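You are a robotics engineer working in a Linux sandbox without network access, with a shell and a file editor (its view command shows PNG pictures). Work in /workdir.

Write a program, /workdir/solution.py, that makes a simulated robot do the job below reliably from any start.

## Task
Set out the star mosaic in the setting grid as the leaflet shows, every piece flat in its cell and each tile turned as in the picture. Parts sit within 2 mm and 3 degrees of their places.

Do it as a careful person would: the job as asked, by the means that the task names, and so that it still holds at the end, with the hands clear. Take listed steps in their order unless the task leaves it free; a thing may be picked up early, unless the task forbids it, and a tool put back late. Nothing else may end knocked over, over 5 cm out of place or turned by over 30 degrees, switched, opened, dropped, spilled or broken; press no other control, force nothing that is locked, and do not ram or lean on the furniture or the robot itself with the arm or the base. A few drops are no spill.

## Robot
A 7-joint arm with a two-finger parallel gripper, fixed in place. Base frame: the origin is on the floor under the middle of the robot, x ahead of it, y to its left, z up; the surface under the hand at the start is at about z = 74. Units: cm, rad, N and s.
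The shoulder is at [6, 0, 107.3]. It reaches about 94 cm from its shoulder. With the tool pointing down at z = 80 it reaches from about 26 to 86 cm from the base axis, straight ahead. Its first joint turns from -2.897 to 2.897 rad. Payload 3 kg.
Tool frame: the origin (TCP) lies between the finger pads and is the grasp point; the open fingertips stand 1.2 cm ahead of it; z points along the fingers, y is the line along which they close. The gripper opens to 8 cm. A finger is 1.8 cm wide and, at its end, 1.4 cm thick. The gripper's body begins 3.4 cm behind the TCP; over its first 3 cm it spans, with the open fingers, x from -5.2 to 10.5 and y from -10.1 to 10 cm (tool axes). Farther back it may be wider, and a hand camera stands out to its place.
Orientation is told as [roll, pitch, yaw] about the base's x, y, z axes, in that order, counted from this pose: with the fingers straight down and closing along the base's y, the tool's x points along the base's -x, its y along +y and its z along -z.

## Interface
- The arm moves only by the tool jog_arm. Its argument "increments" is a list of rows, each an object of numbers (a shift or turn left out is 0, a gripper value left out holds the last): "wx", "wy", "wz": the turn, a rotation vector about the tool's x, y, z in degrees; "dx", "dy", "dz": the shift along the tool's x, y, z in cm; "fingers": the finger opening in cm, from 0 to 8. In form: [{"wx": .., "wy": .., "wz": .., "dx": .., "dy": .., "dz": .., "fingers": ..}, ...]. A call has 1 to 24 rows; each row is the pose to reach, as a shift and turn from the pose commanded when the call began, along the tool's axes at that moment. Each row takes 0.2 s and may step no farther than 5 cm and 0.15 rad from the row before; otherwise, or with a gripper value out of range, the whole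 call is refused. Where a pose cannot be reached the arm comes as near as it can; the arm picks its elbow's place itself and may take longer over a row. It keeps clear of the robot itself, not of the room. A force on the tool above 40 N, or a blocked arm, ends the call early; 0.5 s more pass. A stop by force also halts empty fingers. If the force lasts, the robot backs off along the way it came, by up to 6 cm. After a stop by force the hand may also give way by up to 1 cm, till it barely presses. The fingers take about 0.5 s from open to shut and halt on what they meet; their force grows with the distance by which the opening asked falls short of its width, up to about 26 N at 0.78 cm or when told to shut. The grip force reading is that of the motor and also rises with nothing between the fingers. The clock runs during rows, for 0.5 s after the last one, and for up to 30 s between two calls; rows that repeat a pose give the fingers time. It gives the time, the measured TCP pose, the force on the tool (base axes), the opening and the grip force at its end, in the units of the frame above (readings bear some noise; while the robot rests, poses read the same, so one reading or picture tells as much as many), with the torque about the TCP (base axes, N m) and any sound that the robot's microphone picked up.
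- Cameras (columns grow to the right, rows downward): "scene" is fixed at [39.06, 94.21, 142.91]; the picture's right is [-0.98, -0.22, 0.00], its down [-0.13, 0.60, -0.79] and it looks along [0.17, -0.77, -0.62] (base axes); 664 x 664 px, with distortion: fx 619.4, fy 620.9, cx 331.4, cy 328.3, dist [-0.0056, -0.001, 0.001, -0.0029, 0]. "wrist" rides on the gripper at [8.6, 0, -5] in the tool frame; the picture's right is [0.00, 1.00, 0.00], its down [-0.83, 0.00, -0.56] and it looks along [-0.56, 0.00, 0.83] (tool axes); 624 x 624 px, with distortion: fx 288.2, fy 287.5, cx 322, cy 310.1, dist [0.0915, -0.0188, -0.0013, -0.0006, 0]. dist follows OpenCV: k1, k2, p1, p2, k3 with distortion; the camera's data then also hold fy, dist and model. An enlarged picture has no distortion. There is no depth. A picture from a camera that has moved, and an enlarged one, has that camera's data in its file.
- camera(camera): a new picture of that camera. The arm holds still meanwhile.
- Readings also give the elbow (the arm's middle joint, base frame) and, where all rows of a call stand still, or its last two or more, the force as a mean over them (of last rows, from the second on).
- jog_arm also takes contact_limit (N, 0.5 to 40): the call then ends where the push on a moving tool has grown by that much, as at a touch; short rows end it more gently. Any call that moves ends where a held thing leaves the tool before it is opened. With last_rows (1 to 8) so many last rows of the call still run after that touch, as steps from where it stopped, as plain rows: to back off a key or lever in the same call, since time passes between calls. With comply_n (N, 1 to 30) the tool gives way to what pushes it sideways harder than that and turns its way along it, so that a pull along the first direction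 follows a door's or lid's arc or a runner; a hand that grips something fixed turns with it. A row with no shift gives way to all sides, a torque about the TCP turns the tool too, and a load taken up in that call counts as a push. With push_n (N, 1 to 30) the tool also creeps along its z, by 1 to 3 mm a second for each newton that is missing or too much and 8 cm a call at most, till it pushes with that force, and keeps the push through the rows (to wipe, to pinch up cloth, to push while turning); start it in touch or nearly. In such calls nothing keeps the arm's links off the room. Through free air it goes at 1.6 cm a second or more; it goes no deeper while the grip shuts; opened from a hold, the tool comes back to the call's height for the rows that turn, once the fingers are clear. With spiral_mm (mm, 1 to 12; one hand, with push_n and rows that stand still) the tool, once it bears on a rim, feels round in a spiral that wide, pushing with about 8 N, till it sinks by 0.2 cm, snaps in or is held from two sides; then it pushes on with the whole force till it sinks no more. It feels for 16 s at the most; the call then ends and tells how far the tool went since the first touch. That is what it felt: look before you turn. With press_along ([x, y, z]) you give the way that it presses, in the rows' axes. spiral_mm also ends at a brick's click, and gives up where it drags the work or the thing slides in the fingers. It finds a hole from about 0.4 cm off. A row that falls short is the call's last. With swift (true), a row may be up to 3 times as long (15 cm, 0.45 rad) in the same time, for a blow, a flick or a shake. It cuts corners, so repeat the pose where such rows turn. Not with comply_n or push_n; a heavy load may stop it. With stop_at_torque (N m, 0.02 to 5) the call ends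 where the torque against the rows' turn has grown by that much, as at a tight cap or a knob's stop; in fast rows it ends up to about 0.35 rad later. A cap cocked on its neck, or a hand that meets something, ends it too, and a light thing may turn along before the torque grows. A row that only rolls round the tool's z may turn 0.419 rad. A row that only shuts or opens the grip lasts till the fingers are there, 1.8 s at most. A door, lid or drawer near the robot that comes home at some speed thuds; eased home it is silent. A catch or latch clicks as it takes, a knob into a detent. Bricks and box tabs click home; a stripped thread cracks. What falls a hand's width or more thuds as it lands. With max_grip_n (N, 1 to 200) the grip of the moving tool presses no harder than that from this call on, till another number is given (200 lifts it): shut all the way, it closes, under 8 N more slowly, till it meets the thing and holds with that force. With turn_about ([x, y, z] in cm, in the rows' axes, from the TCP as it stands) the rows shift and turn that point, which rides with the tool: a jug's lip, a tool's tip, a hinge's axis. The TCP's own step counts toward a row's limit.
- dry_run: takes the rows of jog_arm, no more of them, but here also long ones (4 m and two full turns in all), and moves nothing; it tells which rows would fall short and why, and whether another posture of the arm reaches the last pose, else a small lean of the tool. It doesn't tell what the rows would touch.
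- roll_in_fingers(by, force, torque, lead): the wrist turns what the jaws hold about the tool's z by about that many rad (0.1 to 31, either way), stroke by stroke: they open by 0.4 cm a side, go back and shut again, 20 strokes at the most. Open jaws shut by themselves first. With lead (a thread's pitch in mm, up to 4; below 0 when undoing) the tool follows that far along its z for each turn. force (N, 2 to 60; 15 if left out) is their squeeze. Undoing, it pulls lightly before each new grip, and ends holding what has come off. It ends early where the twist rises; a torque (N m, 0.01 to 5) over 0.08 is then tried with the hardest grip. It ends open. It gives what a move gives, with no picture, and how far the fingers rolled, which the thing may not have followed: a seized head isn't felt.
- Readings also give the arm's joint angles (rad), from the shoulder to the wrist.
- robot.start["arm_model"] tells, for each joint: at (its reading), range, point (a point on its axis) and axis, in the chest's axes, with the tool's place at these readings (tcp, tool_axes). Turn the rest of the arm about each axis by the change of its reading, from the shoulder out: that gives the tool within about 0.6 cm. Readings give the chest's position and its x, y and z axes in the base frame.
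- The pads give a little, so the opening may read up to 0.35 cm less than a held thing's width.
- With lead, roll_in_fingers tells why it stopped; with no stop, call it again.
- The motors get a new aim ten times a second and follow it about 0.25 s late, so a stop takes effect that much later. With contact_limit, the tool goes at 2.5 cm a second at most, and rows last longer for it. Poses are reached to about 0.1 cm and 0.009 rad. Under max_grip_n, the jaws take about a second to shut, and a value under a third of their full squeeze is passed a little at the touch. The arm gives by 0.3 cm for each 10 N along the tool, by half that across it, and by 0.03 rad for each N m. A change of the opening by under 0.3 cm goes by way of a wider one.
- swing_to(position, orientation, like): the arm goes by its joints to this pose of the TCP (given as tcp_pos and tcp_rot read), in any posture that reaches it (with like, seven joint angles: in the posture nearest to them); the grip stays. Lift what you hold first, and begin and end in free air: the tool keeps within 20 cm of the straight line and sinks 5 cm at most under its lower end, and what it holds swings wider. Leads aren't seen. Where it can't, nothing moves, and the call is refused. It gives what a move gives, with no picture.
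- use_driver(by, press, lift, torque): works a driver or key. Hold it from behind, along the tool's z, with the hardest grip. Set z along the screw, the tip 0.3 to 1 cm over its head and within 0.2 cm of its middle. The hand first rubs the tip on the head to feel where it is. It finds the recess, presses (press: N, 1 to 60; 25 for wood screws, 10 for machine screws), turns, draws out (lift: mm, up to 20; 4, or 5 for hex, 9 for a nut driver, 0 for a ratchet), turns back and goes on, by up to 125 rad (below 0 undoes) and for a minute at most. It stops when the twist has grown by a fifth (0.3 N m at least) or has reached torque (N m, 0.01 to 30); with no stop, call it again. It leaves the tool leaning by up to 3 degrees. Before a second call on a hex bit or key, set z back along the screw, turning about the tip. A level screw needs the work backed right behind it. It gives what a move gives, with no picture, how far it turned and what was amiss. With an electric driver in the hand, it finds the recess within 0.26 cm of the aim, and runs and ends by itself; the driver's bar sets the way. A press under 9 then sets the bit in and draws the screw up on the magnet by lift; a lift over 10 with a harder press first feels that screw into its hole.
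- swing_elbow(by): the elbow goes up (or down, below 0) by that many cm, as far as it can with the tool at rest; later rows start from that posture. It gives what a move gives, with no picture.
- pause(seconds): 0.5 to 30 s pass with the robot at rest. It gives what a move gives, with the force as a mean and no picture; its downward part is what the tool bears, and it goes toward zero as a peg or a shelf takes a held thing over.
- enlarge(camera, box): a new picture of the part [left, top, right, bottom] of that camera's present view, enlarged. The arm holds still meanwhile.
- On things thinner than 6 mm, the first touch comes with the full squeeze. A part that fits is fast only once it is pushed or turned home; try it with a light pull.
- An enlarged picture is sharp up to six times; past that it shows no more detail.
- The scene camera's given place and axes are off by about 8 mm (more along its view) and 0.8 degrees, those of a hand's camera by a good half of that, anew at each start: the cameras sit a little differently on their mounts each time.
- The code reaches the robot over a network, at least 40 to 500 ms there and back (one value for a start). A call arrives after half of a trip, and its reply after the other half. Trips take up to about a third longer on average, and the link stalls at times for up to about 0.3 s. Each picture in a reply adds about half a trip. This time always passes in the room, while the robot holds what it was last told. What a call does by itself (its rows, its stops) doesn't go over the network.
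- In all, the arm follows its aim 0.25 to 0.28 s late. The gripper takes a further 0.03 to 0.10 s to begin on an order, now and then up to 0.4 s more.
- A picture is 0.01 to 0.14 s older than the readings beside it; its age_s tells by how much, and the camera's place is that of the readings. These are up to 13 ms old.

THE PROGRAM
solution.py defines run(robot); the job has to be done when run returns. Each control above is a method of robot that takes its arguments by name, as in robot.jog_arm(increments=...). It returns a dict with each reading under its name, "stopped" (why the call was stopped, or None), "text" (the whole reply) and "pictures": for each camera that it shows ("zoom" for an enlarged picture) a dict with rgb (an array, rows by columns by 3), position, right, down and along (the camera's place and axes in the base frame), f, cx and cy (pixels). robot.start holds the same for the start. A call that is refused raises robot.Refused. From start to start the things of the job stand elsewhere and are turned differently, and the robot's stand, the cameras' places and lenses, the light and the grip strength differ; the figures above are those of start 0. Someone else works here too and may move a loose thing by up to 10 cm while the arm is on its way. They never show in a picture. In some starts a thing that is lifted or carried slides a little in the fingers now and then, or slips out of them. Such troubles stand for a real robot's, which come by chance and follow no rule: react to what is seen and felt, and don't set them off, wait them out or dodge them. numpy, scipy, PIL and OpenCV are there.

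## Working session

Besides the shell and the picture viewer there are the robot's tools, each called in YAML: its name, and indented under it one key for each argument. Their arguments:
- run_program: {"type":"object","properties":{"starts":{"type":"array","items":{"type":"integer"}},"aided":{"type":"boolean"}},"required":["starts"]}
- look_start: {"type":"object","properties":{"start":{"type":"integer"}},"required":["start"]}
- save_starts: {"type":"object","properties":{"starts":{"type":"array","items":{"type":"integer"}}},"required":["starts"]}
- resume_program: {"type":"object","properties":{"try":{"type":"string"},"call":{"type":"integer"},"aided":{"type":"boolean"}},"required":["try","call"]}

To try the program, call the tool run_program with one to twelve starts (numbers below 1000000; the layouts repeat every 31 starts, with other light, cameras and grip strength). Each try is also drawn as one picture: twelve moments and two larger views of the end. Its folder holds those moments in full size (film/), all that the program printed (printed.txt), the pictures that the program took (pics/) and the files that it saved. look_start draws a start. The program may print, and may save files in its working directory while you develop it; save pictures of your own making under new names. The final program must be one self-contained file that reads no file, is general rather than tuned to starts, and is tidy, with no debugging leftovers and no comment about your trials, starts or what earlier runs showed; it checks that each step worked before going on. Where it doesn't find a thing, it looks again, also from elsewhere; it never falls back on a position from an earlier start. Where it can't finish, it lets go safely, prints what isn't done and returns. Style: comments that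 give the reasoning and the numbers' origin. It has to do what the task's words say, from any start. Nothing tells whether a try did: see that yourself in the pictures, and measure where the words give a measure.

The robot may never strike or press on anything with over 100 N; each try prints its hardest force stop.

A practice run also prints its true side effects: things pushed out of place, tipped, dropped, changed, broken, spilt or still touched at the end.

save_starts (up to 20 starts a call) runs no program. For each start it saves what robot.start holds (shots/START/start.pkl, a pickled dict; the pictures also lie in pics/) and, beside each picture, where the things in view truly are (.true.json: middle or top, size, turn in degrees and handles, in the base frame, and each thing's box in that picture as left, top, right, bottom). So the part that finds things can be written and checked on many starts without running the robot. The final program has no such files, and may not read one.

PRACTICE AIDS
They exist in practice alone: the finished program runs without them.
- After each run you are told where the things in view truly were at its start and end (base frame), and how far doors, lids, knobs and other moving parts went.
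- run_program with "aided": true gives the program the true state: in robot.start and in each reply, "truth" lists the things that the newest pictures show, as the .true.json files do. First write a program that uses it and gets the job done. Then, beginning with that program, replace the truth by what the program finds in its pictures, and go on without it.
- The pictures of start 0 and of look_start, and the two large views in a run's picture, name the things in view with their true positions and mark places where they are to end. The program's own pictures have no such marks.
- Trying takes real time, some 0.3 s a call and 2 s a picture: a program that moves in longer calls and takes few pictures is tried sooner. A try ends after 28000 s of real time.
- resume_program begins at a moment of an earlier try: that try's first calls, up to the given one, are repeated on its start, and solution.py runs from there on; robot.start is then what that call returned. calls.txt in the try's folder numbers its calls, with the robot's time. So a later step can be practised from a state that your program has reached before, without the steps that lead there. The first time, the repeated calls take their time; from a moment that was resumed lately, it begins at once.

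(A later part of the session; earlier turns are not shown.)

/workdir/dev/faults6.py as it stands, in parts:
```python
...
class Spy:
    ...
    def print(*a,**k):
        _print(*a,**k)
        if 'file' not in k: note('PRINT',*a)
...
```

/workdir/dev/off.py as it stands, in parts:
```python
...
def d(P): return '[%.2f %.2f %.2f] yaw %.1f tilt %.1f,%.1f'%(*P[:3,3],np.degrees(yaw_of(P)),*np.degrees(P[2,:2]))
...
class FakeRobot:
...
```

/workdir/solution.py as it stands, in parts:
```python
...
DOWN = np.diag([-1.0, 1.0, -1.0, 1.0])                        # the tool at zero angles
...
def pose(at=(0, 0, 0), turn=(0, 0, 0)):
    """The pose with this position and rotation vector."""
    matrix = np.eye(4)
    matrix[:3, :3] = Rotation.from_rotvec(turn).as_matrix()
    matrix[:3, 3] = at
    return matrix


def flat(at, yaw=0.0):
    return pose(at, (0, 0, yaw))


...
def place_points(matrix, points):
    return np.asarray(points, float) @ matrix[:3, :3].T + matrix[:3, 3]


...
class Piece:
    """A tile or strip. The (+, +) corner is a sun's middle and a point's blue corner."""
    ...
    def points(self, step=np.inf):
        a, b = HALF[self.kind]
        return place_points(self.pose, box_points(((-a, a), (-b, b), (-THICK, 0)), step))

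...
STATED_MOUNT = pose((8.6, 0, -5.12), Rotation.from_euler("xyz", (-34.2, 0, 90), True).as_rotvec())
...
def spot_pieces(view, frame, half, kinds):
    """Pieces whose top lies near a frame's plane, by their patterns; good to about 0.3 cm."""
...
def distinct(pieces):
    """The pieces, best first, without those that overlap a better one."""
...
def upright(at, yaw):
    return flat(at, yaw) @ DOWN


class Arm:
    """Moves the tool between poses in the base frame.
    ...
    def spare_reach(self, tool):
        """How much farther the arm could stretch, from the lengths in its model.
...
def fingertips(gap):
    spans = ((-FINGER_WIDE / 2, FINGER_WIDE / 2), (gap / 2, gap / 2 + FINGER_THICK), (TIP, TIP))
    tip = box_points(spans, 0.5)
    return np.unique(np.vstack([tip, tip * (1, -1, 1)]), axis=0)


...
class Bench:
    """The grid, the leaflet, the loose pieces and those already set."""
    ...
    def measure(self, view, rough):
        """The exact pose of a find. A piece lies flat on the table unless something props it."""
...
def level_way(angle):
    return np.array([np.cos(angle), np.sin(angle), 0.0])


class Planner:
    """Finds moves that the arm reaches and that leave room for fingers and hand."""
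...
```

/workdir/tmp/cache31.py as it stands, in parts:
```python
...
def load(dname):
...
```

run_program:
  starts: [189,200,217,218,219,221,222,223,224,225,226,227]

```text
start 189: the program ran to its end; ended at 954 s after 480 calls; force stops 0; side effects: none; picture: runs/035_start189/film.png
truly, at the start (base frame, cm): sun mosaic tile middle [52.0, 39.6, 74.5], turned -12.0 degrees; point mosaic tile middle [49.0, -14.7, 74.5], turned 64.0 degrees; point mosaic tile middle [65.8, 28.6, 74.5], turned 88.0 degrees; diamond mosaic tile middle [85.3, 36.9, 74.5], turned -115.0 degrees; border strip middle [58.6, 52.7, 74.5], turned 6.0 degrees; sun mosaic tile middle [66.3, -11.5, 74.5], turned -6.0 degrees; point mosaic tile middle [62.9, 37.5, 74.5], turned 84.0 degrees; point mosaic tile middle [57.1, -13.4, 74.5], turned 178.0 degrees; diamond mosaic tile middle [47.3, 16.8, 74.5], turned -8.0 degrees; border strip middle [69.8, 44.2, 74.5], turned 2.0 degrees; sun mosaic tile middle [81.0, 28.6, 74.5], turned 86.0 degrees; point mosaic tile middle [80.4, -10.1, 74.5], turned -170.0 degrees; point mosaic tile middle [65.0, -18.5, 74.5], turned 89.0 degrees; diamond mosaic tile middle [73.2, -9.7, 74.5], turned -91.0 degrees; border strip middle [68.0, -24.4, 74.5], turned 0.0 degrees; sun mosaic tile middle [86.8, -19.7, 74.5], turned 108.0 degrees
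truly, at the end (base frame, cm): sun mosaic tile middle [70.8, 12.7, 75.3], turned 0.0 degrees; point mosaic tile middle [70.8, 17.8, 75.3], turned 90.0 degrees; point mosaic tile middle [76.0, 12.7, 75.3], turned -90.0 degrees; diamond mosaic tile middle [76.0, 2.3, 75.3], turned -180.0 degrees; border strip middle [68.2, 21.6, 75.3], turned 0.0 degrees; sun mosaic tile middle [65.6, 12.6, 75.3], turned 90.0 degrees; point mosaic tile middle [60.4, 7.5, 75.3], turned 90.0 degrees; point mosaic tile middle [70.8, 2.2, 75.3], turned -180.0 degrees; diamond mosaic tile middle [60.4, 2.2, 75.3], turned 0.0 degrees; border strip middle [56.7, 10.1, 75.3], turned 90.0 degrees; sun mosaic tile middle [65.6, 7.5, 75.3], turned -180.0 degrees; point mosaic tile middle [65.6, 2.2, 75.3], turned -90.0 degrees; point mosaic tile middle [76.0, 7.4, 75.3], turned 0.0 degrees; diamond mosaic tile middle [76.0, 17.8, 75.3], turned -90.0 degrees; border strip middle [79.7, 10.0, 75.3], turned 90.0 degrees; sun mosaic tile middle [70.8, 7.4, 75.3], turned -90.0 degrees
The mosaic is set out.

start 200: the program ran to its end; ended at 1191 s after 525 calls; force stops 0; side effects: none; picture: runs/035_start200/film.png
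truly, at the start (base frame, cm): sun mosaic tile middle [45.3, 29.4, 74.5], turned -36.0 degrees; point mosaic tile middle [48.1, -5.2, 74.5], turned 93.0 degrees; point mosaic tile middle [65.9, 31.0, 74.5], turned 58.0 degrees; diamond mosaic tile middle [82.9, 39.7, 74.5], turned -119.0 degrees; border strip middle [58.0, 52.9, 74.5], turned 1.0 degrees; sun mosaic tile middle [64.5, -9.4, 74.5], turned 9.0 degrees; point mosaic tile middle [62.2, 38.3, 74.5], turned 88.0 degrees; point mosaic tile middle [56.7, -14.8, 74.5], turned -172.0 degrees; diamond mosaic tile middle [53.9, 33.9, 74.5], turned 0.0 degrees; border strip middle [70.4, 46.0, 74.5], turned 3.0 degrees; sun mosaic tile middle [81.0, 30.3, 74.5], turned 115.0 degrees; point mosaic tile middle [80.7, -11.7, 74.5], turned 179.0 degrees; point mosaic tile middle [64.8, -19.2, 74.5], turned 79.0 degrees; diamond mosaic tile middle [73.3, -9.6, 74.5], turned -87.0 degrees; border strip middle [68.9, -27.0, 74.5], turned -5.0 degrees; sun mosaic tile middle [92.4, -14.1, 74.5], turned 64.0 degrees
truly, at the end (base frame, cm): sun mosaic tile middle [70.8, 12.6, 75.3], turned 0.0 degrees; point mosaic tile middle [60.4, 7.4, 75.3], turned 90.0 degrees; point mosaic tile middle [65.6, 17.8, 75.3], turned 0.0 degrees; diamond mosaic tile middle [76.0, 2.2, 75.3], turned -180.0 degrees; border strip middle [68.2, 21.5, 75.3], turned 0.0 degrees; sun mosaic tile middle [65.6, 12.6, 75.3], turned 90.0 degrees; point mosaic tile middle [70.8, 17.8, 75.3], turned 90.0 degrees; point mosaic tile middle [76.0, 7.4, 75.3], turned 0.0 degrees; diamond mosaic tile middle [60.4, 17.8, 75.3], turned 0.0 degrees; border strip middle [56.7, 10.0, 75.3], turned 90.0 degrees; sun mosaic tile middle [70.8, 7.4, 75.3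], turned -90.0 degrees; point mosaic tile middle [65.6, 2.2, 75.3], turned -90.0 degrees; point mosaic tile middle [70.8, 2.2, 75.3], turned -180.0 degrees; diamond mosaic tile middle [76.0, 17.8, 75.3], turned -89.0 degrees; border strip middle [79.7, 10.0, 75.3], turned 90.0 degrees; sun mosaic tile middle [65.6, 7.4, 75.3], turned 180.0 degrees
The mosaic is set out.

start 217: the program ran to its end; ended at 897 s after 498 calls; force stops 0; side effects: none; picture: runs/035_start217/film.png
truly, at the start (base frame, cm): sun mosaic tile middle [55.5, 39.5, 74.5], turned -4.0 degrees; point mosaic tile middle [48.1, -5.6, 74.5], turned 64.0 degrees; point mosaic tile middle [62.7, 30.3, 74.5], turned 89.0 degrees; diamond mosaic tile middle [81.4, 38.1, 74.5], turned -97.0 degrees; border strip middle [73.4, 53.8, 74.5], turned 3.0 degrees; sun mosaic tile middle [64.3, -8.8, 74.5], turned 15.0 degrees; point mosaic tile middle [64.7, 37.8, 74.5], turned 92.0 degrees; point mosaic tile middle [56.4, -7.9, 74.5], turned -175.0 degrees; diamond mosaic tile middle [45.8, 20.0, 74.5], turned 25.0 degrees; border strip middle [71.5, 44.2, 74.5], turned 5.0 degrees; sun mosaic tile middle [79.9, 28.6, 74.5], turned 96.0 degrees; point mosaic tile middle [82.7, -11.0, 74.5], turned 162.0 degrees; point mosaic tile middle [60.9, -17.0, 74.5], turned 73.0 degrees; diamond mosaic tile middle [74.8, -11.2, 74.5], turned -93.0 degrees; border strip middle [67.4, -25.1, 74.5], turned 0.0 degrees; sun mosaic tile middle [85.0, -19.1, 74.5], turned 90.0 degrees
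truly, at the end (base frame, cm): sun mosaic tile middle [65.6, 12.6, 75.3], turned 90.0 degrees; point mosaic tile middle [70.8, 2.2, 75.3], turned 180.0 degrees; point mosaic tile middle [65.5, 17.9, 75.3], turned 0.0 degrees; diamond mosaic tile middle [76.0, 2.2, 75.3], turned -90.0 degrees; border strip middle [68.2, -1.5, 75.3], turned 0.0 degrees; sun mosaic tile middle [70.8, 12.6, 75.3], turned 0.0 degrees; point mosaic tile middle [60.4, 12.6, 75.3], turned -180.0 degrees; point mosaic tile middle [60.4, 7.5, 75.3], turned 90.0 degrees; diamond mosaic tile middle [60.4, 17.8, 75.3], turned 0.0 degrees; border strip middle [56.7, 10.0, 75.3], turned -90.0 degrees; sun mosaic tile middle [65.6, 7.4, 75.3], turned 180.0 degrees; point mosaic tile middle [70.8, 17.8, 75.3], turned 90.0 degrees; point mosaic tile middle [65.6, 2.3, 75.3], turned -90.0 degrees; diamond mosaic tile middle [60.4, 2.2, 75.3], turned -90.0 degrees; border strip middle [79.7, 10.1, 75.3], turned 90.0 degrees; sun mosaic tile middle [70.8, 7.4, 75.3], turned -90.0 degrees
step 5, diamond 3: stopped in row 5: the held thing left the tool; the commanded pose is now the measured one
The mosaic is set out.

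start 218: the program ran to its end; ended at 1062 s after 536 calls; force stops 0; side effects: none; picture: runs/035_start218/film.png
truly, at the start (base frame, cm): sun mosaic tile middle [48.9, 39.6, 74.5], turned 16.0 degrees; point mosaic tile middle [50.5, -18.0, 74.5], turned 105.0 degrees; point mosaic tile middle [63.2, 31.4, 74.5], turned 99.0 degrees; diamond mosaic tile middle [84.7, 38.4, 74.5], turned -103.0 degrees; border strip middle [64.6, 52.1, 74.5], turned -11.0 degrees; sun mosaic tile middle [65.7, -8.6, 74.5], turned 14.0 degrees; point mosaic tile middle [62.2, 39.1, 74.5], turned 105.0 degrees; point mosaic tile middle [44.8, -0.2, 74.5], turned -179.0 degrees; diamond mosaic tile middle [55.7, 28.5, 74.5], turned 5.0 degrees; border strip middle [75.4, 45.4, 74.5], turned 4.0 degrees; sun mosaic tile middle [79.9, 28.3, 74.5], turned 86.0 degrees; point mosaic tile middle [82.5, -10.7, 74.5], turned 177.0 degrees; point mosaic tile middle [66.3, -18.6, 74.5], turned 83.0 degrees; diamond mosaic tile middle [73.1, -7.6, 74.5], turned -94.0 degrees; border strip middle [71.7, -24.5, 74.5], turned 2.0 degrees; sun mosaic tile middle [90.4, -16.6, 74.5], turned 68.0 degrees
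truly, at the end (base frame, cm): sun mosaic tile middle [65.6, 12.6, 75.3], turned 90.0 degrees; point mosaic tile middle [60.4, 12.6, 75.3], turned -180.0 degrees; point mosaic tile middle [60.4, 7.4, 75.3], turned 90.0 degrees; diamond mosaic tile middle [92.0, 39.4, 74.5], turned -99.0 degrees; border strip middle [64.6, 52.1, 74.5], turned -11.0 degrees; sun mosaic tile middle [70.8, 12.6, 75.3], turned 0.0 degrees; point mosaic tile middle [70.8, 17.8, 75.3], turned 90.0 degrees; point mosaic tile middle [76.0, 12.6, 75.3], turned -90.0 degrees; diamond mosaic tile middle [60.4, 17.8, 75.3], turned -1.0 degrees; border strip middle [75.4, 45.4, 74.5], turned 4.0 degrees; sun mosaic tile middle [65.6, 7.4, 75.3], turned -180.0 degrees; point mosaic tile middle [65.6, 2.2, 75.3], turned -90.0 degrees; point mosaic tile middle [70.8, 2.2, 75.3], turned -180.0 degrees; diamond mosaic tile middle [60.4, 2.2, 75.3], turned -90.0 degrees; border strip middle [71.7, -24.5, 74.5], turned 2.0 degrees; sun mosaic tile middle [70.8, 7.4, 75.3], turned -90.0 degrees
step 5, diamond 4: the piece is not felt where it was seen
step 5, diamond 4: no diamond can be gripped
step 5, diamond 4: no diamond can be gripped
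step 5, diamond 4: no diamond can be gripped
step 5, diamond 4: no diamond can be gripped
step 5, diamond 4: no diamond can be gripped
step 5, diamond 4: no diamond can be gripped
step 5, diamond 4: no diamond can be gripped
step 5, diamond 4: no diamond can be gripped
step 5, diamond 4: no diamond can be gripped
step 5, diamond 4: no diamond can be gripped
step 5, diamond 4: no diamond can be gripped
step 5, diamond 4: no diamond can be gripped
step 5, diamond 4: no diamond can be gripped
step 5, diamond 4: no diamond can be gripped
step 5, diamond 4: no diamond can be gripped
step 5, diamond 4: no diamond can be gripped
step 5, diamond 4: no diamond can be gripped
step 5, diamond 4: no diamond can be gripped
step 5, diamond 4: no diamond can be gripped
step 5, diamond 4: no diamond can be gripped
step 5, diamond 4: no diamond can be gripped
step 5, diamond 4: no diamond can be gripped
step 5, diamond 4: no diamond can be gripped
Not done (Trouble('step 5, diamond 4 did not succeed')): step 5, diamond 4; step 6, strip 1; step 6, strip 2; step 6, strip 3; step 6, strip 4

start 219: the program ran to its end; ended at 968 s after 480 calls; force stops 0; side effects: none; picture: runs/035_start219/film.png
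truly, at the start (base frame, cm): sun mosaic tile middle [48.5, 30.6, 74.5], turned -6.0 degrees; point mosaic tile middle [46.9, -11.7, 74.5], turned 82.0 degrees; point mosaic tile middle [64.7, 30.3, 74.5], turned 94.0 degrees; diamond mosaic tile middle [81.9, 37.8, 74.5], turned -89.0 degrees; border strip middle [66.0, 51.8, 74.5], turned -3.0 degrees; sun mosaic tile middle [62.7, -8.1, 74.5], turned 1.0 degrees; point mosaic tile middle [57.0, 41.2, 74.5], turned 101.0 degrees; point mosaic tile middle [55.0, -8.6, 74.5], turned 171.0 degrees; diamond mosaic tile middle [46.3, 18.3, 74.5], turned 32.0 degrees; border strip middle [72.8, 45.6, 74.5], turned 6.0 degrees; sun mosaic tile middle [80.9, 28.9, 74.5], turned 90.0 degrees; point mosaic tile middle [85.2, -7.7, 74.5], turned -177.0 degrees; point mosaic tile middle [54.8, -20.1, 74.5], turned 88.0 degrees; diamond mosaic tile middle [74.8, -9.4, 74.5], turned -103.0 degrees; border strip middle [57.0, -26.4, 74.5], turned -7.0 degrees; sun mosaic tile middle [81.8, -18.7, 74.5], turned 122.0 degrees
truly, at the end (base frame, cm): sun mosaic tile middle [70.8, 12.7, 75.3], turned 0.0 degrees; point mosaic tile middle [70.8, 2.2, 75.3], turned -180.0 degrees; point mosaic tile middle [65.6, 17.8, 75.3], turned 0.0 degrees; diamond mosaic tile middle [76.0, 2.2, 75.3], turned -90.0 degrees; border strip middle [56.7, 10.0, 75.3], turned -90.0 degrees; sun mosaic tile middle [65.6, 12.6, 75.3], turned 90.0 degrees; point mosaic tile middle [70.8, 17.8, 75.3], turned 90.0 degrees; point mosaic tile middle [60.4, 7.4, 75.3], turned 90.0 degrees; diamond mosaic tile middle [60.4, 2.2, 75.3], turned 0.0 degrees; border strip middle [68.2, -1.5, 75.3], turned 0.0 degrees; sun mosaic tile middle [70.8, 7.5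, 75.3], turned -90.0 degrees; point mosaic tile middle [65.6, 2.3, 75.3], turned -90.0 degrees; point mosaic tile middle [76.0, 7.4, 75.3], turned 0.0 degrees; diamond mosaic tile middle [76.0, 17.8, 75.3], turned -90.0 degrees; border strip middle [68.1, 21.6, 75.3], turned 0.0 degrees; sun mosaic tile middle [65.6, 7.4, 75.3], turned -180.0 degrees
The mosaic is set out.

start 221: the program ran to its end; ended at 991 s after 505 calls; force stops 0; side effects: none; picture: runs/035_start221/film.png
truly, at the start (base frame, cm): sun mosaic tile middle [46.1, 36.3, 74.5], turned 28.0 degrees; point mosaic tile middle [51.7, -20.6, 74.5], turned 95.0 degrees; point mosaic tile middle [64.3, 31.2, 74.5], turned 112.0 degrees; diamond mosaic tile middle [84.8, 37.6, 74.5], turned -82.0 degrees; border strip middle [74.4, 51.1, 74.5], turned -3.0 degrees; sun mosaic tile middle [63.9, -11.0, 74.5], turned -13.0 degrees; point mosaic tile middle [62.1, 39.3, 74.5], turned 85.0 degrees; point mosaic tile middle [46.8, 1.5, 74.5], turned 164.0 degrees; diamond mosaic tile middle [48.7, 20.8, 74.5], turned 0.0 degrees; border strip middle [66.8, 45.6, 74.5], turned -7.0 degrees; sun mosaic tile middle [81.5, 28.1, 74.5], turned 86.0 degrees; point mosaic tile middle [80.1, -11.6, 74.5], turned 171.0 degrees; point mosaic tile middle [63.7, -18.7, 74.5], turned 90.0 degrees; diamond mosaic tile middle [72.6, -8.7, 74.5], turned -100.0 degrees; border strip middle [61.0, -27.5, 74.5], turned -3.0 degrees; sun mosaic tile middle [87.5, -15.8, 74.5], turned 98.0 degrees
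truly, at the end (base frame, cm): sun mosaic tile middle [70.8, 12.6, 75.3], turned 0.0 degrees; point mosaic tile middle [70.8, 17.8, 75.3], turned 90.0 degrees; point mosaic tile middle [65.6, 17.8, 75.3], turned 0.0 degrees; diamond mosaic tile middle [76.0, 2.2, 75.3], turned -90.0 degrees; border strip middle [68.2, -1.5, 75.3], turned 0.0 degrees; sun mosaic tile middle [65.6, 12.6, 75.3], turned 90.0 degrees; point mosaic tile middle [76.0, 7.4, 75.3], turned 0.0 degrees; point mosaic tile middle [60.4, 7.4, 75.3], turned 90.0 degrees; diamond mosaic tile middle [60.4, 17.8, 75.3], turned -1.0 degrees; border strip middle [68.2, 21.5, 75.3], turned 0.0 degrees; sun mosaic tile middle [65.6, 7.4, 75.3], turned -180.0 degrees; point mosaic tile middle [65.6, 2.2, 75.3], turned -90.0 degrees; point mosaic tile middle [70.8, 2.2, 75.3], turned 180.0 degrees; diamond mosaic tile middle [76.0, 17.8, 75.3], turned -90.0 degrees; border strip middle [79.7, 10.0, 75.3], turned 90.0 degrees; sun mosaic tile middle [70.8, 7.4, 75.3], turned -90.0 degrees
The mosaic is set out.

start 222: the program ran to its end; ended at 911 s after 507 calls; force stops 0; side effects: none; picture: runs/035_start222/film.png
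truly, at the start (base frame, cm): sun mosaic tile middle [43.2, 24.7, 74.5], turned -38.0 degrees; point mosaic tile middle [53.3, -18.2, 74.5], turned 64.0 degrees; point mosaic tile middle [65.3, 27.7, 74.5], turned 89.0 degrees; diamond mosaic tile middle [81.6, 38.7, 74.5], turned -104.0 degrees; border strip middle [74.6, 55.3, 74.5], turned 5.0 degrees; sun mosaic tile middle [63.6, -10.9, 74.5], turned 11.0 degrees; point mosaic tile middle [65.5, 36.1, 74.5], turned 79.0 degrees; point mosaic tile middle [43.1, 2.3, 74.5], turned 148.0 degrees; diamond mosaic tile middle [51.7, 28.0, 74.5], turned -12.0 degrees; border strip middle [76.3, 47.3, 74.5], turned 8.0 degrees; sun mosaic tile middle [83.6, 29.6, 74.5], turned 84.0 degrees; point mosaic tile middle [84.1, -8.8, 74.5], turned 180.0 degrees; point mosaic tile middle [61.7, -19.1, 74.5], turned 97.0 degrees; diamond mosaic tile middle [74.8, -10.2, 74.5], turned -66.0 degrees; border strip middle [63.9, -26.2, 74.5], turned 10.0 degrees; sun mosaic tile middle [83.5, -19.1, 74.5], turned 97.0 degrees
truly, at the end (base frame, cm): sun mosaic tile middle [70.8, 12.6, 75.3], turned 0.0 degrees; point mosaic tile middle [76.0, 7.4, 75.3], turned 0.0 degrees; point mosaic tile middle [60.4, 7.4, 75.3], turned 90.0 degrees; diamond mosaic tile middle [76.0, 2.2, 75.3], turned -90.0 degrees; border strip middle [68.2, -1.5, 75.3], turned 0.0 degrees; sun mosaic tile middle [65.6, 12.6, 75.3], turned 90.0 degrees; point mosaic tile middle [65.6, 17.8, 75.3], turned 0.0 degrees; point mosaic tile middle [70.8, 2.2, 75.3], turned 180.0 degrees; diamond mosaic tile middle [76.0, 17.8, 75.3], turned 0.0 degrees; border strip middle [56.7, 10.0, 75.3], turned -90.0 degrees; sun mosaic tile middle [70.8, 7.4,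 75.3], turned -90.0 degrees; point mosaic tile middle [65.6, 2.2, 75.3], turned -90.0 degrees; point mosaic tile middle [70.8, 17.8, 75.3], turned 90.0 degrees; diamond mosaic tile middle [60.4, 17.8, 75.3], turned 0.0 degrees; border strip middle [79.7, 10.0, 75.3], turned 90.0 degrees; sun mosaic tile middle [65.6, 7.4, 75.3], turned -180.0 degrees
The mosaic is set out.

start 223: the program ran to its end; ended at 1152 s after 595 calls; force stops 0; side effects: none; picture: runs/035_start223/film.png
truly, at the start (base frame, cm): sun mosaic tile middle [47.5, 39.0, 74.5], turned -5.0 degrees; point mosaic tile middle [46.8, -11.8, 74.5], turned 112.0 degrees; point mosaic tile middle [65.0, 31.9, 74.5], turned 95.0 degrees; diamond mosaic tile middle [84.5, 39.7, 74.5], turned -62.0 degrees; border strip middle [68.1, 51.8, 74.5], turned -8.0 degrees; sun mosaic tile middle [64.8, -10.5, 74.5], turned -11.0 degrees; point mosaic tile middle [66.5, 38.8, 74.5], turned 98.0 degrees; point mosaic tile middle [47.7, -4.0, 74.5], turned -172.0 degrees; diamond mosaic tile middle [52.2, 30.0, 74.5], turned -30.0 degrees; border strip middle [68.0, 45.9, 74.5], turned 5.0 degrees; sun mosaic tile middle [80.0, 30.8, 74.5], turned 94.0 degrees; point mosaic tile middle [81.2, -8.7, 74.5], turned -172.0 degrees; point mosaic tile middle [58.6, -18.0, 74.5], turned 68.0 degrees; diamond mosaic tile middle [73.7, -11.5, 74.5], turned -102.0 degrees; border strip middle [69.9, -24.6, 74.5], turned 1.0 degrees; sun mosaic tile middle [87.7, -15.6, 74.5], turned 94.0 degrees
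truly, at the end (base frame, cm): sun mosaic tile middle [65.6, 12.6, 75.3], turned 90.0 degrees; point mosaic tile middle [70.8, 2.2, 75.3], turned 180.0 degrees; point mosaic tile middle [60.4, 7.4, 75.3], turned 90.0 degrees; diamond mosaic tile middle [76.0, 2.3, 75.3], turned -90.0 degrees; border strip middle [68.2, -1.5, 75.3], turned 0.0 degrees; sun mosaic tile middle [70.8, 12.6, 75.3], turned 0.0 degrees; point mosaic tile middle [70.8, 17.9, 75.3], turned 90.0 degrees; point mosaic tile middle [76.0, 12.7, 75.3], turned -90.0 degrees; diamond mosaic tile middle [60.4, 2.2, 75.3], turned -90.0 degrees; border strip middle [68.2, 21.5, 75.3], turned 0.0 degrees; sun mosaic tile middle [70.8, 7.4, 75.3], turned -90.0 degrees; point mosaic tile middle [60.4, 12.7, 75.3], turned -180.0 degrees; point mosaic tile middle [75.9, 7.4, 75.3], turned 0.0 degrees; diamond mosaic tile middle [76.0, 17.8, 75.3], turned -90.0 degrees; border strip middle [79.7, 10.0, 75.3], turned 90.0 degrees; sun mosaic tile middle [65.6, 7.5, 75.3], turned 180.0 degrees
step 3, point 1: the piece is not seen at its cell
The mosaic is set out.

start 224: the program ran to its end; ended at 902 s after 497 calls; force stops 0; side effects: none; picture: runs/035_start224/film.png
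truly, at the start (base frame, cm): sun mosaic tile middle [57.0, 37.2, 74.5], turned 14.0 degrees; point mosaic tile middle [46.0, -7.2, 74.5], turned 79.0 degrees; point mosaic tile middle [64.9, 29.6, 74.5], turned 70.0 degrees; diamond mosaic tile middle [81.1, 41.6, 74.5], turned -61.0 degrees; border strip middle [63.2, 55.5, 74.5], turned -32.0 degrees; sun mosaic tile middle [66.2, -10.1, 74.5], turned 3.0 degrees; point mosaic tile middle [66.7, 36.8, 74.5], turned 94.0 degrees; point mosaic tile middle [58.9, -11.3, 74.5], turned 177.0 degrees; diamond mosaic tile middle [54.0, 29.1, 74.5], turned 10.0 degrees; border strip middle [65.6, 45.2, 74.5], turned 5.0 degrees; sun mosaic tile middle [82.4, 28.5, 74.5], turned 95.0 degrees; point mosaic tile middle [82.6, -7.9, 74.5], turned -178.0 degrees; point mosaic tile middle [64.7, -18.4, 74.5], turned 92.0 degrees; diamond mosaic tile middle [73.4, -8.5, 74.5], turned -99.0 degrees; border strip middle [64.6, -25.1, 74.5], turned 9.0 degrees; sun mosaic tile middle [90.1, -18.1, 74.5], turned 61.0 degrees
truly, at the end (base frame, cm): sun mosaic tile middle [70.8, 12.6, 75.3], turned 0.0 degrees; point mosaic tile middle [76.0, 7.4, 75.3], turned 0.0 degrees; point mosaic tile middle [60.4, 7.4, 75.3], turned 90.0 degrees; diamond mosaic tile middle [76.0, 2.2, 75.3], turned -90.0 degrees; border strip middle [68.2, -1.5, 75.3], turned 0.0 degrees; sun mosaic tile middle [65.6, 12.6, 75.3], turned 90.0 degrees; point mosaic tile middle [65.6, 17.8, 75.3], turned 0.0 degrees; point mosaic tile middle [70.8, 2.2, 75.3], turned 180.0 degrees; diamond mosaic tile middle [60.4, 17.8, 75.3], turned 0.0 degrees; border strip middle [68.2, 21.5, 75.3], turned 0.0 degrees; sun mosaic tile middle [70.8, 7.4, 75.3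], turned -90.0 degrees; point mosaic tile middle [65.6, 2.2, 75.3], turned -90.0 degrees; point mosaic tile middle [70.8, 17.8, 75.3], turned 89.0 degrees; diamond mosaic tile middle [76.0, 17.8, 75.3], turned -90.0 degrees; border strip middle [79.7, 10.0, 75.3], turned 90.0 degrees; sun mosaic tile middle [65.6, 7.4, 75.3], turned 180.0 degrees
step 4, point 2: stopped in row 2: the held thing left the tool; the commanded pose is now the measured one
step 5, diamond 4: the piece is not felt where it was seen
The mosaic is set out.

start 225: the program ran to its end; ended at 1076 s after 588 calls; force stops 0; side effects: none; picture: runs/035_start225/film.png
truly, at the start (base frame, cm): sun mosaic tile middle [49.4, 29.4, 74.5], turned 6.0 degrees; point mosaic tile middle [53.6, -17.7, 74.5], turned 76.0 degrees; point mosaic tile middle [66.0, 29.7, 74.5], turned 90.0 degrees; diamond mosaic tile middle [83.8, 39.9, 74.5], turned -103.0 degrees; border strip middle [75.3, 53.3, 74.5], turned 6.0 degrees; sun mosaic tile middle [65.1, -10.8, 74.5], turned 37.0 degrees; point mosaic tile middle [66.0, 37.9, 74.5], turned 109.0 degrees; point mosaic tile middle [55.0, -8.8, 74.5], turned 180.0 degrees; diamond mosaic tile middle [46.6, 19.9, 74.5], turned 14.0 degrees; border strip middle [71.4, 47.7, 74.5], turned 5.0 degrees; sun mosaic tile middle [81.6, 28.7, 74.5], turned 85.0 degrees; point mosaic tile middle [80.5, -11.8, 74.5], turned -177.0 degrees; point mosaic tile middle [61.6, -21.3, 74.5], turned 94.0 degrees; diamond mosaic tile middle [73.3, -8.2, 74.5], turned -86.0 degrees; border strip middle [76.4, -26.0, 74.5], turned -9.0 degrees; sun mosaic tile middle [91.9, -14.9, 74.5], turned 127.0 degrees
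truly, at the end (base frame, cm): sun mosaic tile middle [70.8, 12.6, 75.3], turned 0.0 degrees; point mosaic tile middle [70.8, 2.2, 75.3], turned 180.0 degrees; point mosaic tile middle [65.6, 17.8, 75.3], turned 0.0 degrees; diamond mosaic tile middle [76.0, 2.2, 75.3], turned -90.0 degrees; border strip middle [68.2, -1.4, 75.3], turned 0.0 degrees; sun mosaic tile middle [65.6, 12.6, 75.3], turned 90.0 degrees; point mosaic tile middle [60.4, 7.4, 75.3], turned 90.0 degrees; point mosaic tile middle [70.8, 17.8, 75.3], turned 90.0 degrees; diamond mosaic tile middle [60.4, 17.9, 75.3], turned 0.0 degrees; border strip middle [56.7, 10.1, 75.3], turned -90.0 degrees; sun mosaic tile middle [70.8, 7.4, 75.3], turned -90.0 degrees; point mosaic tile middle [60.4, 12.7, 75.3], turned -180.0 degrees; point mosaic tile middle [76.0, 7.4, 75.3], turned 0.0 degrees; diamond mosaic tile middle [76.0, 17.8, 75.3], turned -90.0 degrees; border strip middle [79.7, 10.0, 75.3], turned 90.0 degrees; sun mosaic tile middle [65.6, 7.4, 75.3], turned -180.0 degrees
step 2, sun 3: stopped in row 18: the held thing left the tool; the commanded pose is now the measured one
step 2, sun 3: the piece is not seen at its cell
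step 3, point 1: the piece does not go down into its cell
step 3, point 1: the piece is not seen at its cell
step 4, point 1: stopped in row 13: the held thing left the tool; the commanded pose is now the measured one
step 4, point 2: stopped in row 5: the held thing left the tool; the commanded pose is now the measured one
The mosaic is set out.

start 226: the program ran to its end; ended at 949 s after 526 calls; force stops 0; side effects: none; picture: runs/035_start226/film.png
truly, at the start (base frame, cm): sun mosaic tile middle [54.3, -13.5, 74.5], turned -57.0 degrees; point mosaic tile middle [27.2, -39.2, 74.5], turned 70.0 degrees; point mosaic tile middle [67.7, -24.9, 74.5], turned 54.0 degrees; diamond mosaic tile middle [88.2, -27.3, 74.5], turned -121.0 degrees; border strip middle [92.5, -17.6, 74.5], turned -42.0 degrees; sun mosaic tile middle [38.0, -52.5, 74.5], turned -33.0 degrees; point mosaic tile middle [66.2, -11.1, 74.5], turned 27.0 degrees; point mosaic tile middle [30.4, -48.1, 74.5], turned 125.0 degrees; diamond mosaic tile middle [45.6, -21.4, 74.5], turned -50.0 degrees; border strip middle [77.4, -14.0, 74.5], turned -43.0 degrees; sun mosaic tile middle [80.5, -35.6, 74.5], turned 69.0 degrees; point mosaic tile middle [50.6, -65.3, 74.5], turned 113.0 degrees; point mosaic tile middle [33.9, -58.8, 74.5], turned 54.0 degrees; diamond mosaic tile middle [43.6, -58.2, 74.5], turned -121.0 degrees; border strip middle [28.2, -63.3, 74.5], turned -44.0 degrees; sun mosaic tile middle [44.7, -74.8, 74.5], turned 41.0 degrees
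truly, at the end (base frame, cm): sun mosaic tile middle [58.9, -41.2, 75.3], turned -45.0 degrees; point mosaic tile middle [47.9, -37.5, 75.3], turned 45.0 degrees; point mosaic tile middle [59.0, -33.8, 75.3], turned -44.0 degrees; diamond mosaic tile middle [55.3, -52.2, 75.3], turned -135.0 degrees; border strip middle [47.1, -49.3, 75.3], turned -45.0 degrees; sun mosaic tile middle [55.3, -37.5, 75.3], turned 45.0 degrees; point mosaic tile middle [51.6, -33.8, 75.3], turned 135.0 degrees; point mosaic tile middle [62.7, -37.5, 75.3], turned 45.0 degrees; diamond mosaic tile middle [66.3, -41.2, 75.3], turned -45.0 degrees; border strip middle [63.4, -33.0, 75.3], turned -45.0 degrees; sun mosaic tile middle [55.3, -44.9, 75.3], turned -135.0 degrees; point mosaic tile middle [47.9, -44.8, 75.3], turned -135.0 degrees; point mosaic tile middle [51.6, -48.5, 75.3], turned 135.0 degrees; diamond mosaic tile middle [55.3, -30.1, 75.3], turned -135.0 degrees; border strip middle [63.5, -49.3, 75.3], turned 45.0 degrees; sun mosaic tile middle [51.6, -41.2, 75.3], turned 135.0 degrees
The mosaic is set out.

start 227: the program ran to its end; ended at 968 s after 486 calls; force stops 0; side effects: none; picture: runs/035_start227/film.png
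truly, at the start (base frame, cm): sun mosaic tile middle [45.3, 30.4, 74.5], turned -2.0 degrees; point mosaic tile middle [49.8, -19.2, 74.5], turned 62.0 degrees; point mosaic tile middle [64.1, 29.2, 74.5], turned 99.0 degrees; diamond mosaic tile middle [79.7, 38.9, 74.5], turned -92.0 degrees; border strip middle [69.5, 55.4, 74.5], turned 14.0 degrees; sun mosaic tile middle [64.1, -8.5, 74.5], turned -24.0 degrees; point mosaic tile middle [57.5, 37.8, 74.5], turned 70.0 degrees; point mosaic tile middle [46.1, 0.9, 74.5], turned -164.0 degrees; diamond mosaic tile middle [45.7, 21.1, 74.5], turned 22.0 degrees; border strip middle [57.5, 46.5, 74.5], turned 5.0 degrees; sun mosaic tile middle [81.9, 30.8, 74.5], turned 88.0 degrees; point mosaic tile middle [81.5, -10.5, 74.5], turned -161.0 degrees; point mosaic tile middle [58.1, -19.9, 74.5], turned 81.0 degrees; diamond mosaic tile middle [72.0, -11.5, 74.5], turned -85.0 degrees; border strip middle [61.2, -27.5, 74.5], turned 2.0 degrees; sun mosaic tile middle [83.3, -19.8, 74.5], turned 62.0 degrees
truly, at the end (base frame, cm): sun mosaic tile middle [70.8, 12.6, 75.3], turned 0.0 degrees; point mosaic tile middle [70.8, 17.9, 75.3], turned 90.0 degrees; point mosaic tile middle [65.6, 17.8, 75.3], turned -1.0 degrees; diamond mosaic tile middle [76.0, 2.3, 75.3], turned -90.0 degrees; border strip middle [68.2, -1.5, 75.3], turned 0.0 degrees; sun mosaic tile middle [65.6, 12.7, 75.3], turned 90.0 degrees; point mosaic tile middle [60.4, 7.4, 75.3], turned 90.0 degrees; point mosaic tile middle [70.8, 2.2, 75.3], turned -180.0 degrees; diamond mosaic tile middle [60.4, 17.8, 75.3], turned 0.0 degrees; border strip middle [68.2, 21.5, 75.3], turned 0.0 degrees; sun mosaic tile middle [70.8, 7.4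, 75.3], turned -90.0 degrees; point mosaic tile middle [65.6, 2.2, 75.3], turned -90.0 degrees; point mosaic tile middle [76.0, 7.4, 75.3], turned 0.0 degrees; diamond mosaic tile middle [76.0, 17.8, 75.3], turned -89.0 degrees; border strip middle [79.7, 10.0, 75.3], turned 90.0 degrees; sun mosaic tile middle [65.6, 7.5, 75.3], turned -180.0 degrees
The mosaic is set out.
```

View /workdir/runs/035_start218/film.png

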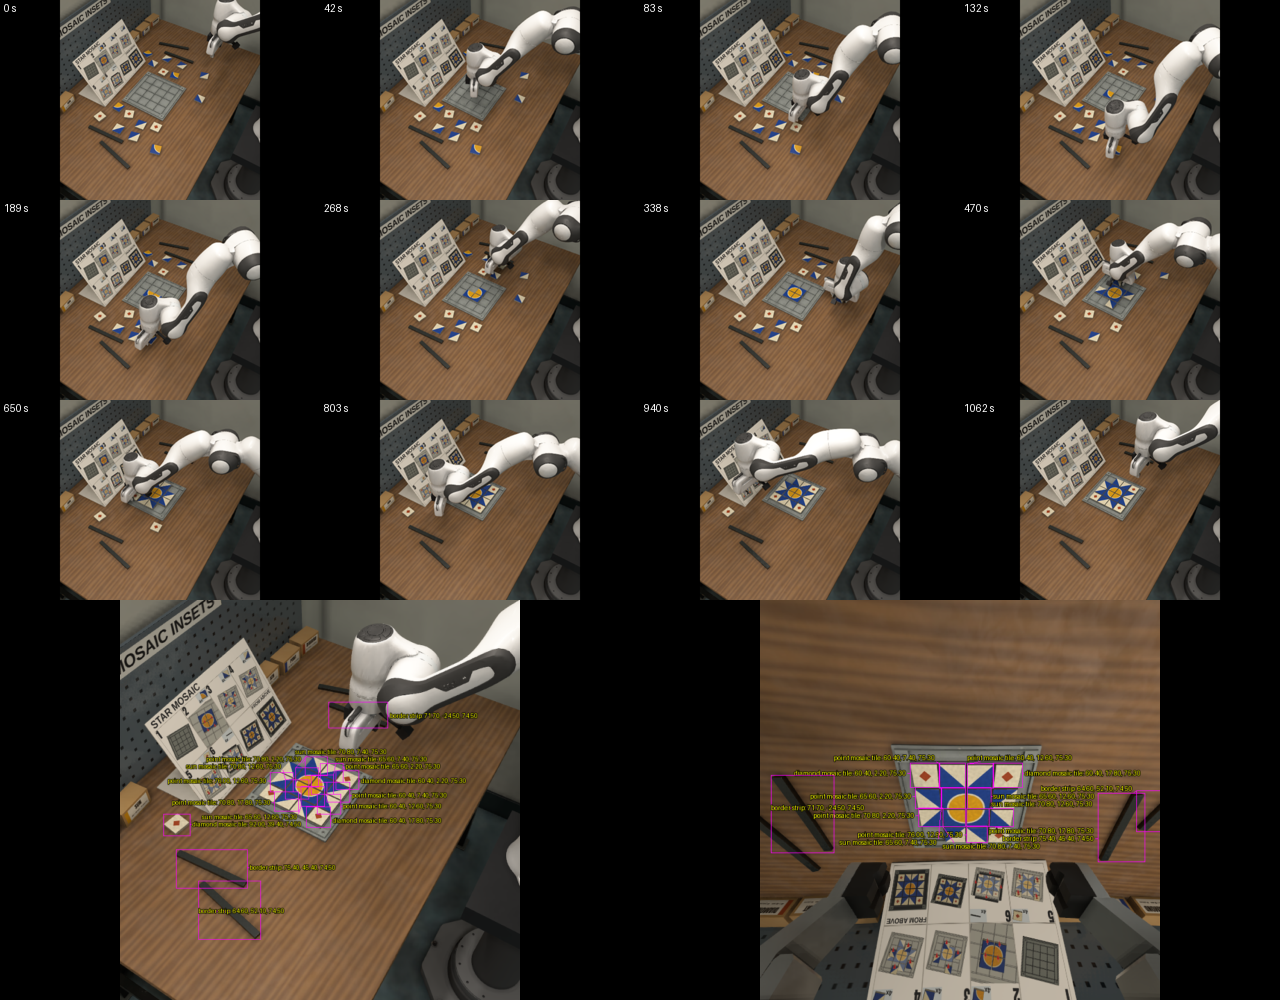

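```bash
cd /workdir && cp solution.py dev/solution_run035.py && cp -r dev/parts dev/parts_v11 && cat > tmp/r218.py <<'E'
import sys;sys.path.insert(0,'/workdir/tmp')
from cache31 import *
files,args,view=load('/workdir/runs/035_start218')
b=Bench(*args);print(d(b.card),b.card_half)
last=None
for i,f in enumerate(files):
    v=view(f)
    if v.tool[1,3]<20 or v.tool[0,3]<70 or i<55 or i>72: continue
    print(i,f.split('/')[-1],d(v.tool@DOWN)[:32],[d(b.measure(v,p).pose)[:32] for p in distinct(spot_pieces(v,flat((88,39,75.0)),10,['diamond']))])
st=FakeRobot().start;m=st['arm_model']
for k in m: print(k,np.array(m[k]).tolist() if not isinstance(m[k],str) else m[k])
print(Arm(FakeRobot()).shoulder)
E
python tmp/r218.py; grep -n camera runs/035_start218/calls.txt | sed -n 60,70p; cat tmp/mc2.py | head -60
```

```text
[87.56 10.94 74.00] yaw 1.6 tilt 0.0,0.0 21.507324626143916
60 412_wrist.png [75.66 34.05 90.63] yaw -12.9 ti ['[84.67 38.44 75.00] yaw 77.7 til']
61 420_wrist.png [72.41 32.97 83.98] yaw 26.5 til ['[91.86 39.37 75.00] yaw 82.4 til']
62 423_wrist.png [75.67 34.08 90.45] yaw -12.3 ti ['[91.88 39.40 75.00] yaw 81.8 til']
63 432_wrist.png [75.51 33.99 92.46] yaw -12.3 ti ['[91.92 39.42 75.00] yaw 82.1 til']
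64 435_wrist.png [75.52 34.11 94.49] yaw -12.3 ti ['[91.93 39.43 75.00] yaw 81.7 til']
65 440_wrist.png [72.50 32.62 84.13] yaw 111.6 ti []
66 443_wrist.png [76.58 32.41 97.38] yaw -8.2 til ['[91.90 39.40 75.00] yaw 81.9 til']
67 447_wrist.png [73.25 30.98 84.07] yaw -49.9 ti []
68 449_wrist.png [76.48 32.45 97.30] yaw -8.2 til ['[91.94 39.40 75.00] yaw 82.0 til']
69 454_wrist.png [73.25 31.03 84.03] yaw 24.6 til ['[91.89 39.40 75.00] yaw 82.5 til']
70 456_wrist.png [76.24 32.07 97.50] yaw -8.2 til ['[91.92 39.42 75.00] yaw 81.9 til']
71 461_wrist.png [73.88 30.99 83.99] yaw 110.3 ti []
72 464_wrist.png [76.24 32.36 97.56] yaw -8.1 til ['[91.90 39.39 75.00] yaw 81.8 til']
at [0.91944, -0.00017, 0.0082, 2.24606, 0.0, 0.89588, 0.92764]
range [[-2.86234, 2.86234], [-1.72788, 1.72788], [-2.86234, 2.86234], [0.10472, 3.03687], [-2.86234, 2.86234], [-0.57596, 3.12414], [-3.64774, 2.07694]]
point [[6.0, 0.0, 0.0], [6.0, 0.0, 0.0], [6.0, 0.0, 31.6], [10.94, 6.6, 31.6], [32.01, 34.71, 14.04], [32.01, 34.71, 14.04], [37.29, 41.75, 3.34]]
axis [[0.0, 0.0, 1.0], [-0.7953, 0.6062, 0.0], [-0.0001, -0.0001, 1.0], [-0.8002, 0.5997, 0.0], [0.4681, 0.6247, -0.6251], [-0.8003, 0.5996, -0.0001], [-0.0001, -0.0002, -1.0]]
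slides [False, False, False, False, False, False, False]
tcp [37.29, 41.75, -6.66]
tool_axes [[-1.0, -0.0001, 0.0001], [-0.0001, 1.0, -0.0002], [-0.0001, -0.0002, -1.0]]
[  6.01  -0.01 107.31]
364:364 739.1 s camera
372:372 756.8 s camera
375:375 761.2 s camera
383:383 766.4 s camera
386:386 769.7 s camera
391:391 779.6 s camera
394:394 787.3 s camera
398:398 793.5 s camera
400:400 797.9 s camera
404:404 803.4 s camera
406:406 807.1 s camera
import sys;sys.path.insert(0,'/workdir/tmp')
from mc import *
def sim(seed):
    rng=np.random.default_rng(seed);name=names[rng.choice(list(names))];b=runbench(name)
    j=Job(FakeRobot());j.bench=b;b.mark_spots();j.planner=Planner(j.arm,b,STATED_MOUNT);j.slots=mosaic(b.grid);out=[]
    k=rng.choice([3,3,11,15,19]);s=j.slots[k]
    far=lambda p:np.linalg.norm(p.pose[:3,3]-j.arm.shoulder)
    c=sorted(b.loose_of(s.kind),key=lambda p:-far(p)+rng.normal()*8);p=c[0]
    for t in j.slots[:k]:
        b.seated[t.name]=Piece(t.kind,t.pose);b.loose.remove([q for q in b.loose_of(t.kind) if q is not p][0])
    home=p.pose
    for _ in range(200):
        p.pose=home;displace(b,j.arm,p,rng)
        if far(p)>88 or b.surface(p.points(0.5),1.2,[p]).max()>b.table: break
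    out.append('%s from %s to %s'%(p.kind,d(home),d(p.pose)));j.arm.aim=upright((*(home[:2,3]*0.9),84),0.2)
    for k in range(16):
        p=j.choose(s)[1]
        if not p: break
        j.arm.aim=raised(tool_at_goal(p),HOVER)
        if p.deed=='set': return k
        out.append('%s: %s %s (%.0f,%.0f)->(%.0f,%.0f)'%(s.kind,p.deed,p.piece.kind,*p.piece.pose[:2,3],*p.goal[:2,3]))
        p.piece.pose=p.goal
    print(seed,name,'LOOP' if p else 'FAIL',*out[:5],sep='\n   ',flush=True);lib.save('tmp/mc_%d.png'%seed,plot(b,j.arm,title=str(seed)));pickle.dump((b,j.arm.aim,s),open('tmp/mc_%d.pkl'%seed,'wb'));return 16
if __name__=='__main__':
    t=time.time();r=[]
    for seed in (range(int(sys.argv[1]),int(sys.argv[2])) if sys.argv[1]!='-' else map(int,sys.argv[2:])):
        r.append(sim(seed))
        if time.time()-t>500: break
    print(len(r),'sims; steps',np.bincount(r))
```

```bash
cd /workdir && cmp solution.py dev/solution_run035.py && cat > tmp/reach.py <<'E'
import sys;sys.path.insert(0,'/workdir/tmp')
from cache31 import *
files,args,view=load('/workdir/runs/035_start218')
b=Bench(*args);arm=Arm(FakeRobot());pl=Planner(arm,b,STATED_MOUNT)
p=Piece('diamond',flat((91.95,39.4,75),np.radians(82)));b.loose=[p]
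pts=p.points(0.2);r=np.hypot(*(pts[:,:2]-arm.shoulder[:2]).T);print('centre',np.hypot(*(p.pose[:2,3]-arm.shoulder[:2])),'nearest',r.min())
print('link sum',np.hypot(31.6,8.25)+np.hypot(38.4,8.25))
# farthest level distance of the lowest fingertip edge at the top's height
for gap in (0.5,8):
  for turn in (0,np.pi/2,np.pi):
    out=[]
    for lean in (0.4,0.6,0.7,0.8,0.9,1.0):
        tool=pose(turn=lean*level_way(-np.pi/2))@upright((0,0,0),turn);tips=place_points(tool,fingertips(gap));low=tips[tips[:,2]<tips[:,2].min()+.05].mean(0)
        rs=np.arange(70,100,.05);ok=[x for x in rs if arm.spare_reach(pose(np.array([6+x,0,75])-low)@tool)>0]
        out.append('%.1f:%.1f'%(lean,max(ok)))
    print(gap,round(turn,2),out)
E
python tmp/reach.py; sed -n 1,30p tmp/mc.py
```

```text
centre 94.54539491693923 nearest 91.2329092561382
link sum 71.93542034041307
0.5 0 ['0.4:85.5', '0.6:87.8', '0.7:88.5', '0.8:88.9', '0.9:88.9', '1.0:88.7']
0.5 1.57 ['0.4:84.9', '0.6:87.2', '0.7:88.0', '0.8:88.5', '0.9:88.7', '1.0:88.6']
0.5 3.14 ['0.4:85.5', '0.6:87.8', '0.7:88.5', '0.8:88.9', '0.9:88.9', '1.0:88.7']
8 0 ['0.4:85.5', '0.6:87.8', '0.7:88.5', '0.8:88.9', '0.9:88.9', '1.0:88.7']
8 1.57 ['0.4:81.7', '0.6:84.7', '0.7:85.8', '0.8:86.7', '0.9:87.4', '1.0:87.7']
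8 3.14 ['0.4:85.5', '0.6:87.8', '0.7:88.5', '0.8:88.9', '0.9:88.9', '1.0:88.7']
import os;os.environ['OMP_NUM_THREADS']='1';os.environ['OPENBLAS_NUM_THREADS']='1'
import sys;sys.path.insert(0,'/workdir/dev')
from off import *
names={}
for f in sorted(glob.glob('runs/0[12]*/trace.txt')):
    n=f.split('/')[1];k=int(n.split('start')[1])%31
    if int(n[:3])>=14:
        try:
            if len(runbench(n).loose)==20: names[k]=n
        except Exception: pass
def displace(b,arm,p,rng):
    for _ in range(50):
        g=pose(rng.uniform(3,10)*level_way(rng.uniform(0,6.3)))@p.pose@flat((0,0,0),rng.uniform(-.4,.4))
        q=Piece(p.kind,g)
        if b.surface(q.points(0.5),0.1,[p]).max()<=b.table and np.linalg.norm(g[:3,3]-arm.shoulder)<94.8:
            p.pose=g;return True
def sim(seed):
    rng=np.random.default_rng(seed);name=names[rng.choice(list(names))];b=runbench(name)
    j=Job(FakeRobot());j.bench=b;b.mark_spots();j.planner=Planner(j.arm,b,STATED_MOUNT);j.slots=mosaic(b.grid);out=[];nd=0;most=0
    for s in j.slots:
        moved=rng.random()>0.3
        for k in range(16):
            p=j.choose(s)[1]
            if not p:
                print(seed,name,'FAIL',s.name,[d(q.pose) for q in b.loose_of(s.kind)],*out[-4:],sep='\n   ',flush=True)
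                lib.save('tmp/mc_%d.png'%seed,plot(b,j.arm,title=str(seed)));pickle.dump((b,j.arm.aim,s),open('tmp/mc_%d.pkl'%seed,'wb'));return nd,most
            j.arm.aim=raised(p.tool,HOVER)
            if not moved and rng.random()<0.6:
                moved=True;nd+=bool(displace(b,j.arm,p.piece,rng));out.append('moved %s to %s'%(p.piece.kind,d(p.piece.pose)));continue
            j.arm.aim=raised(tool_at_goal(p),HOVER)
```

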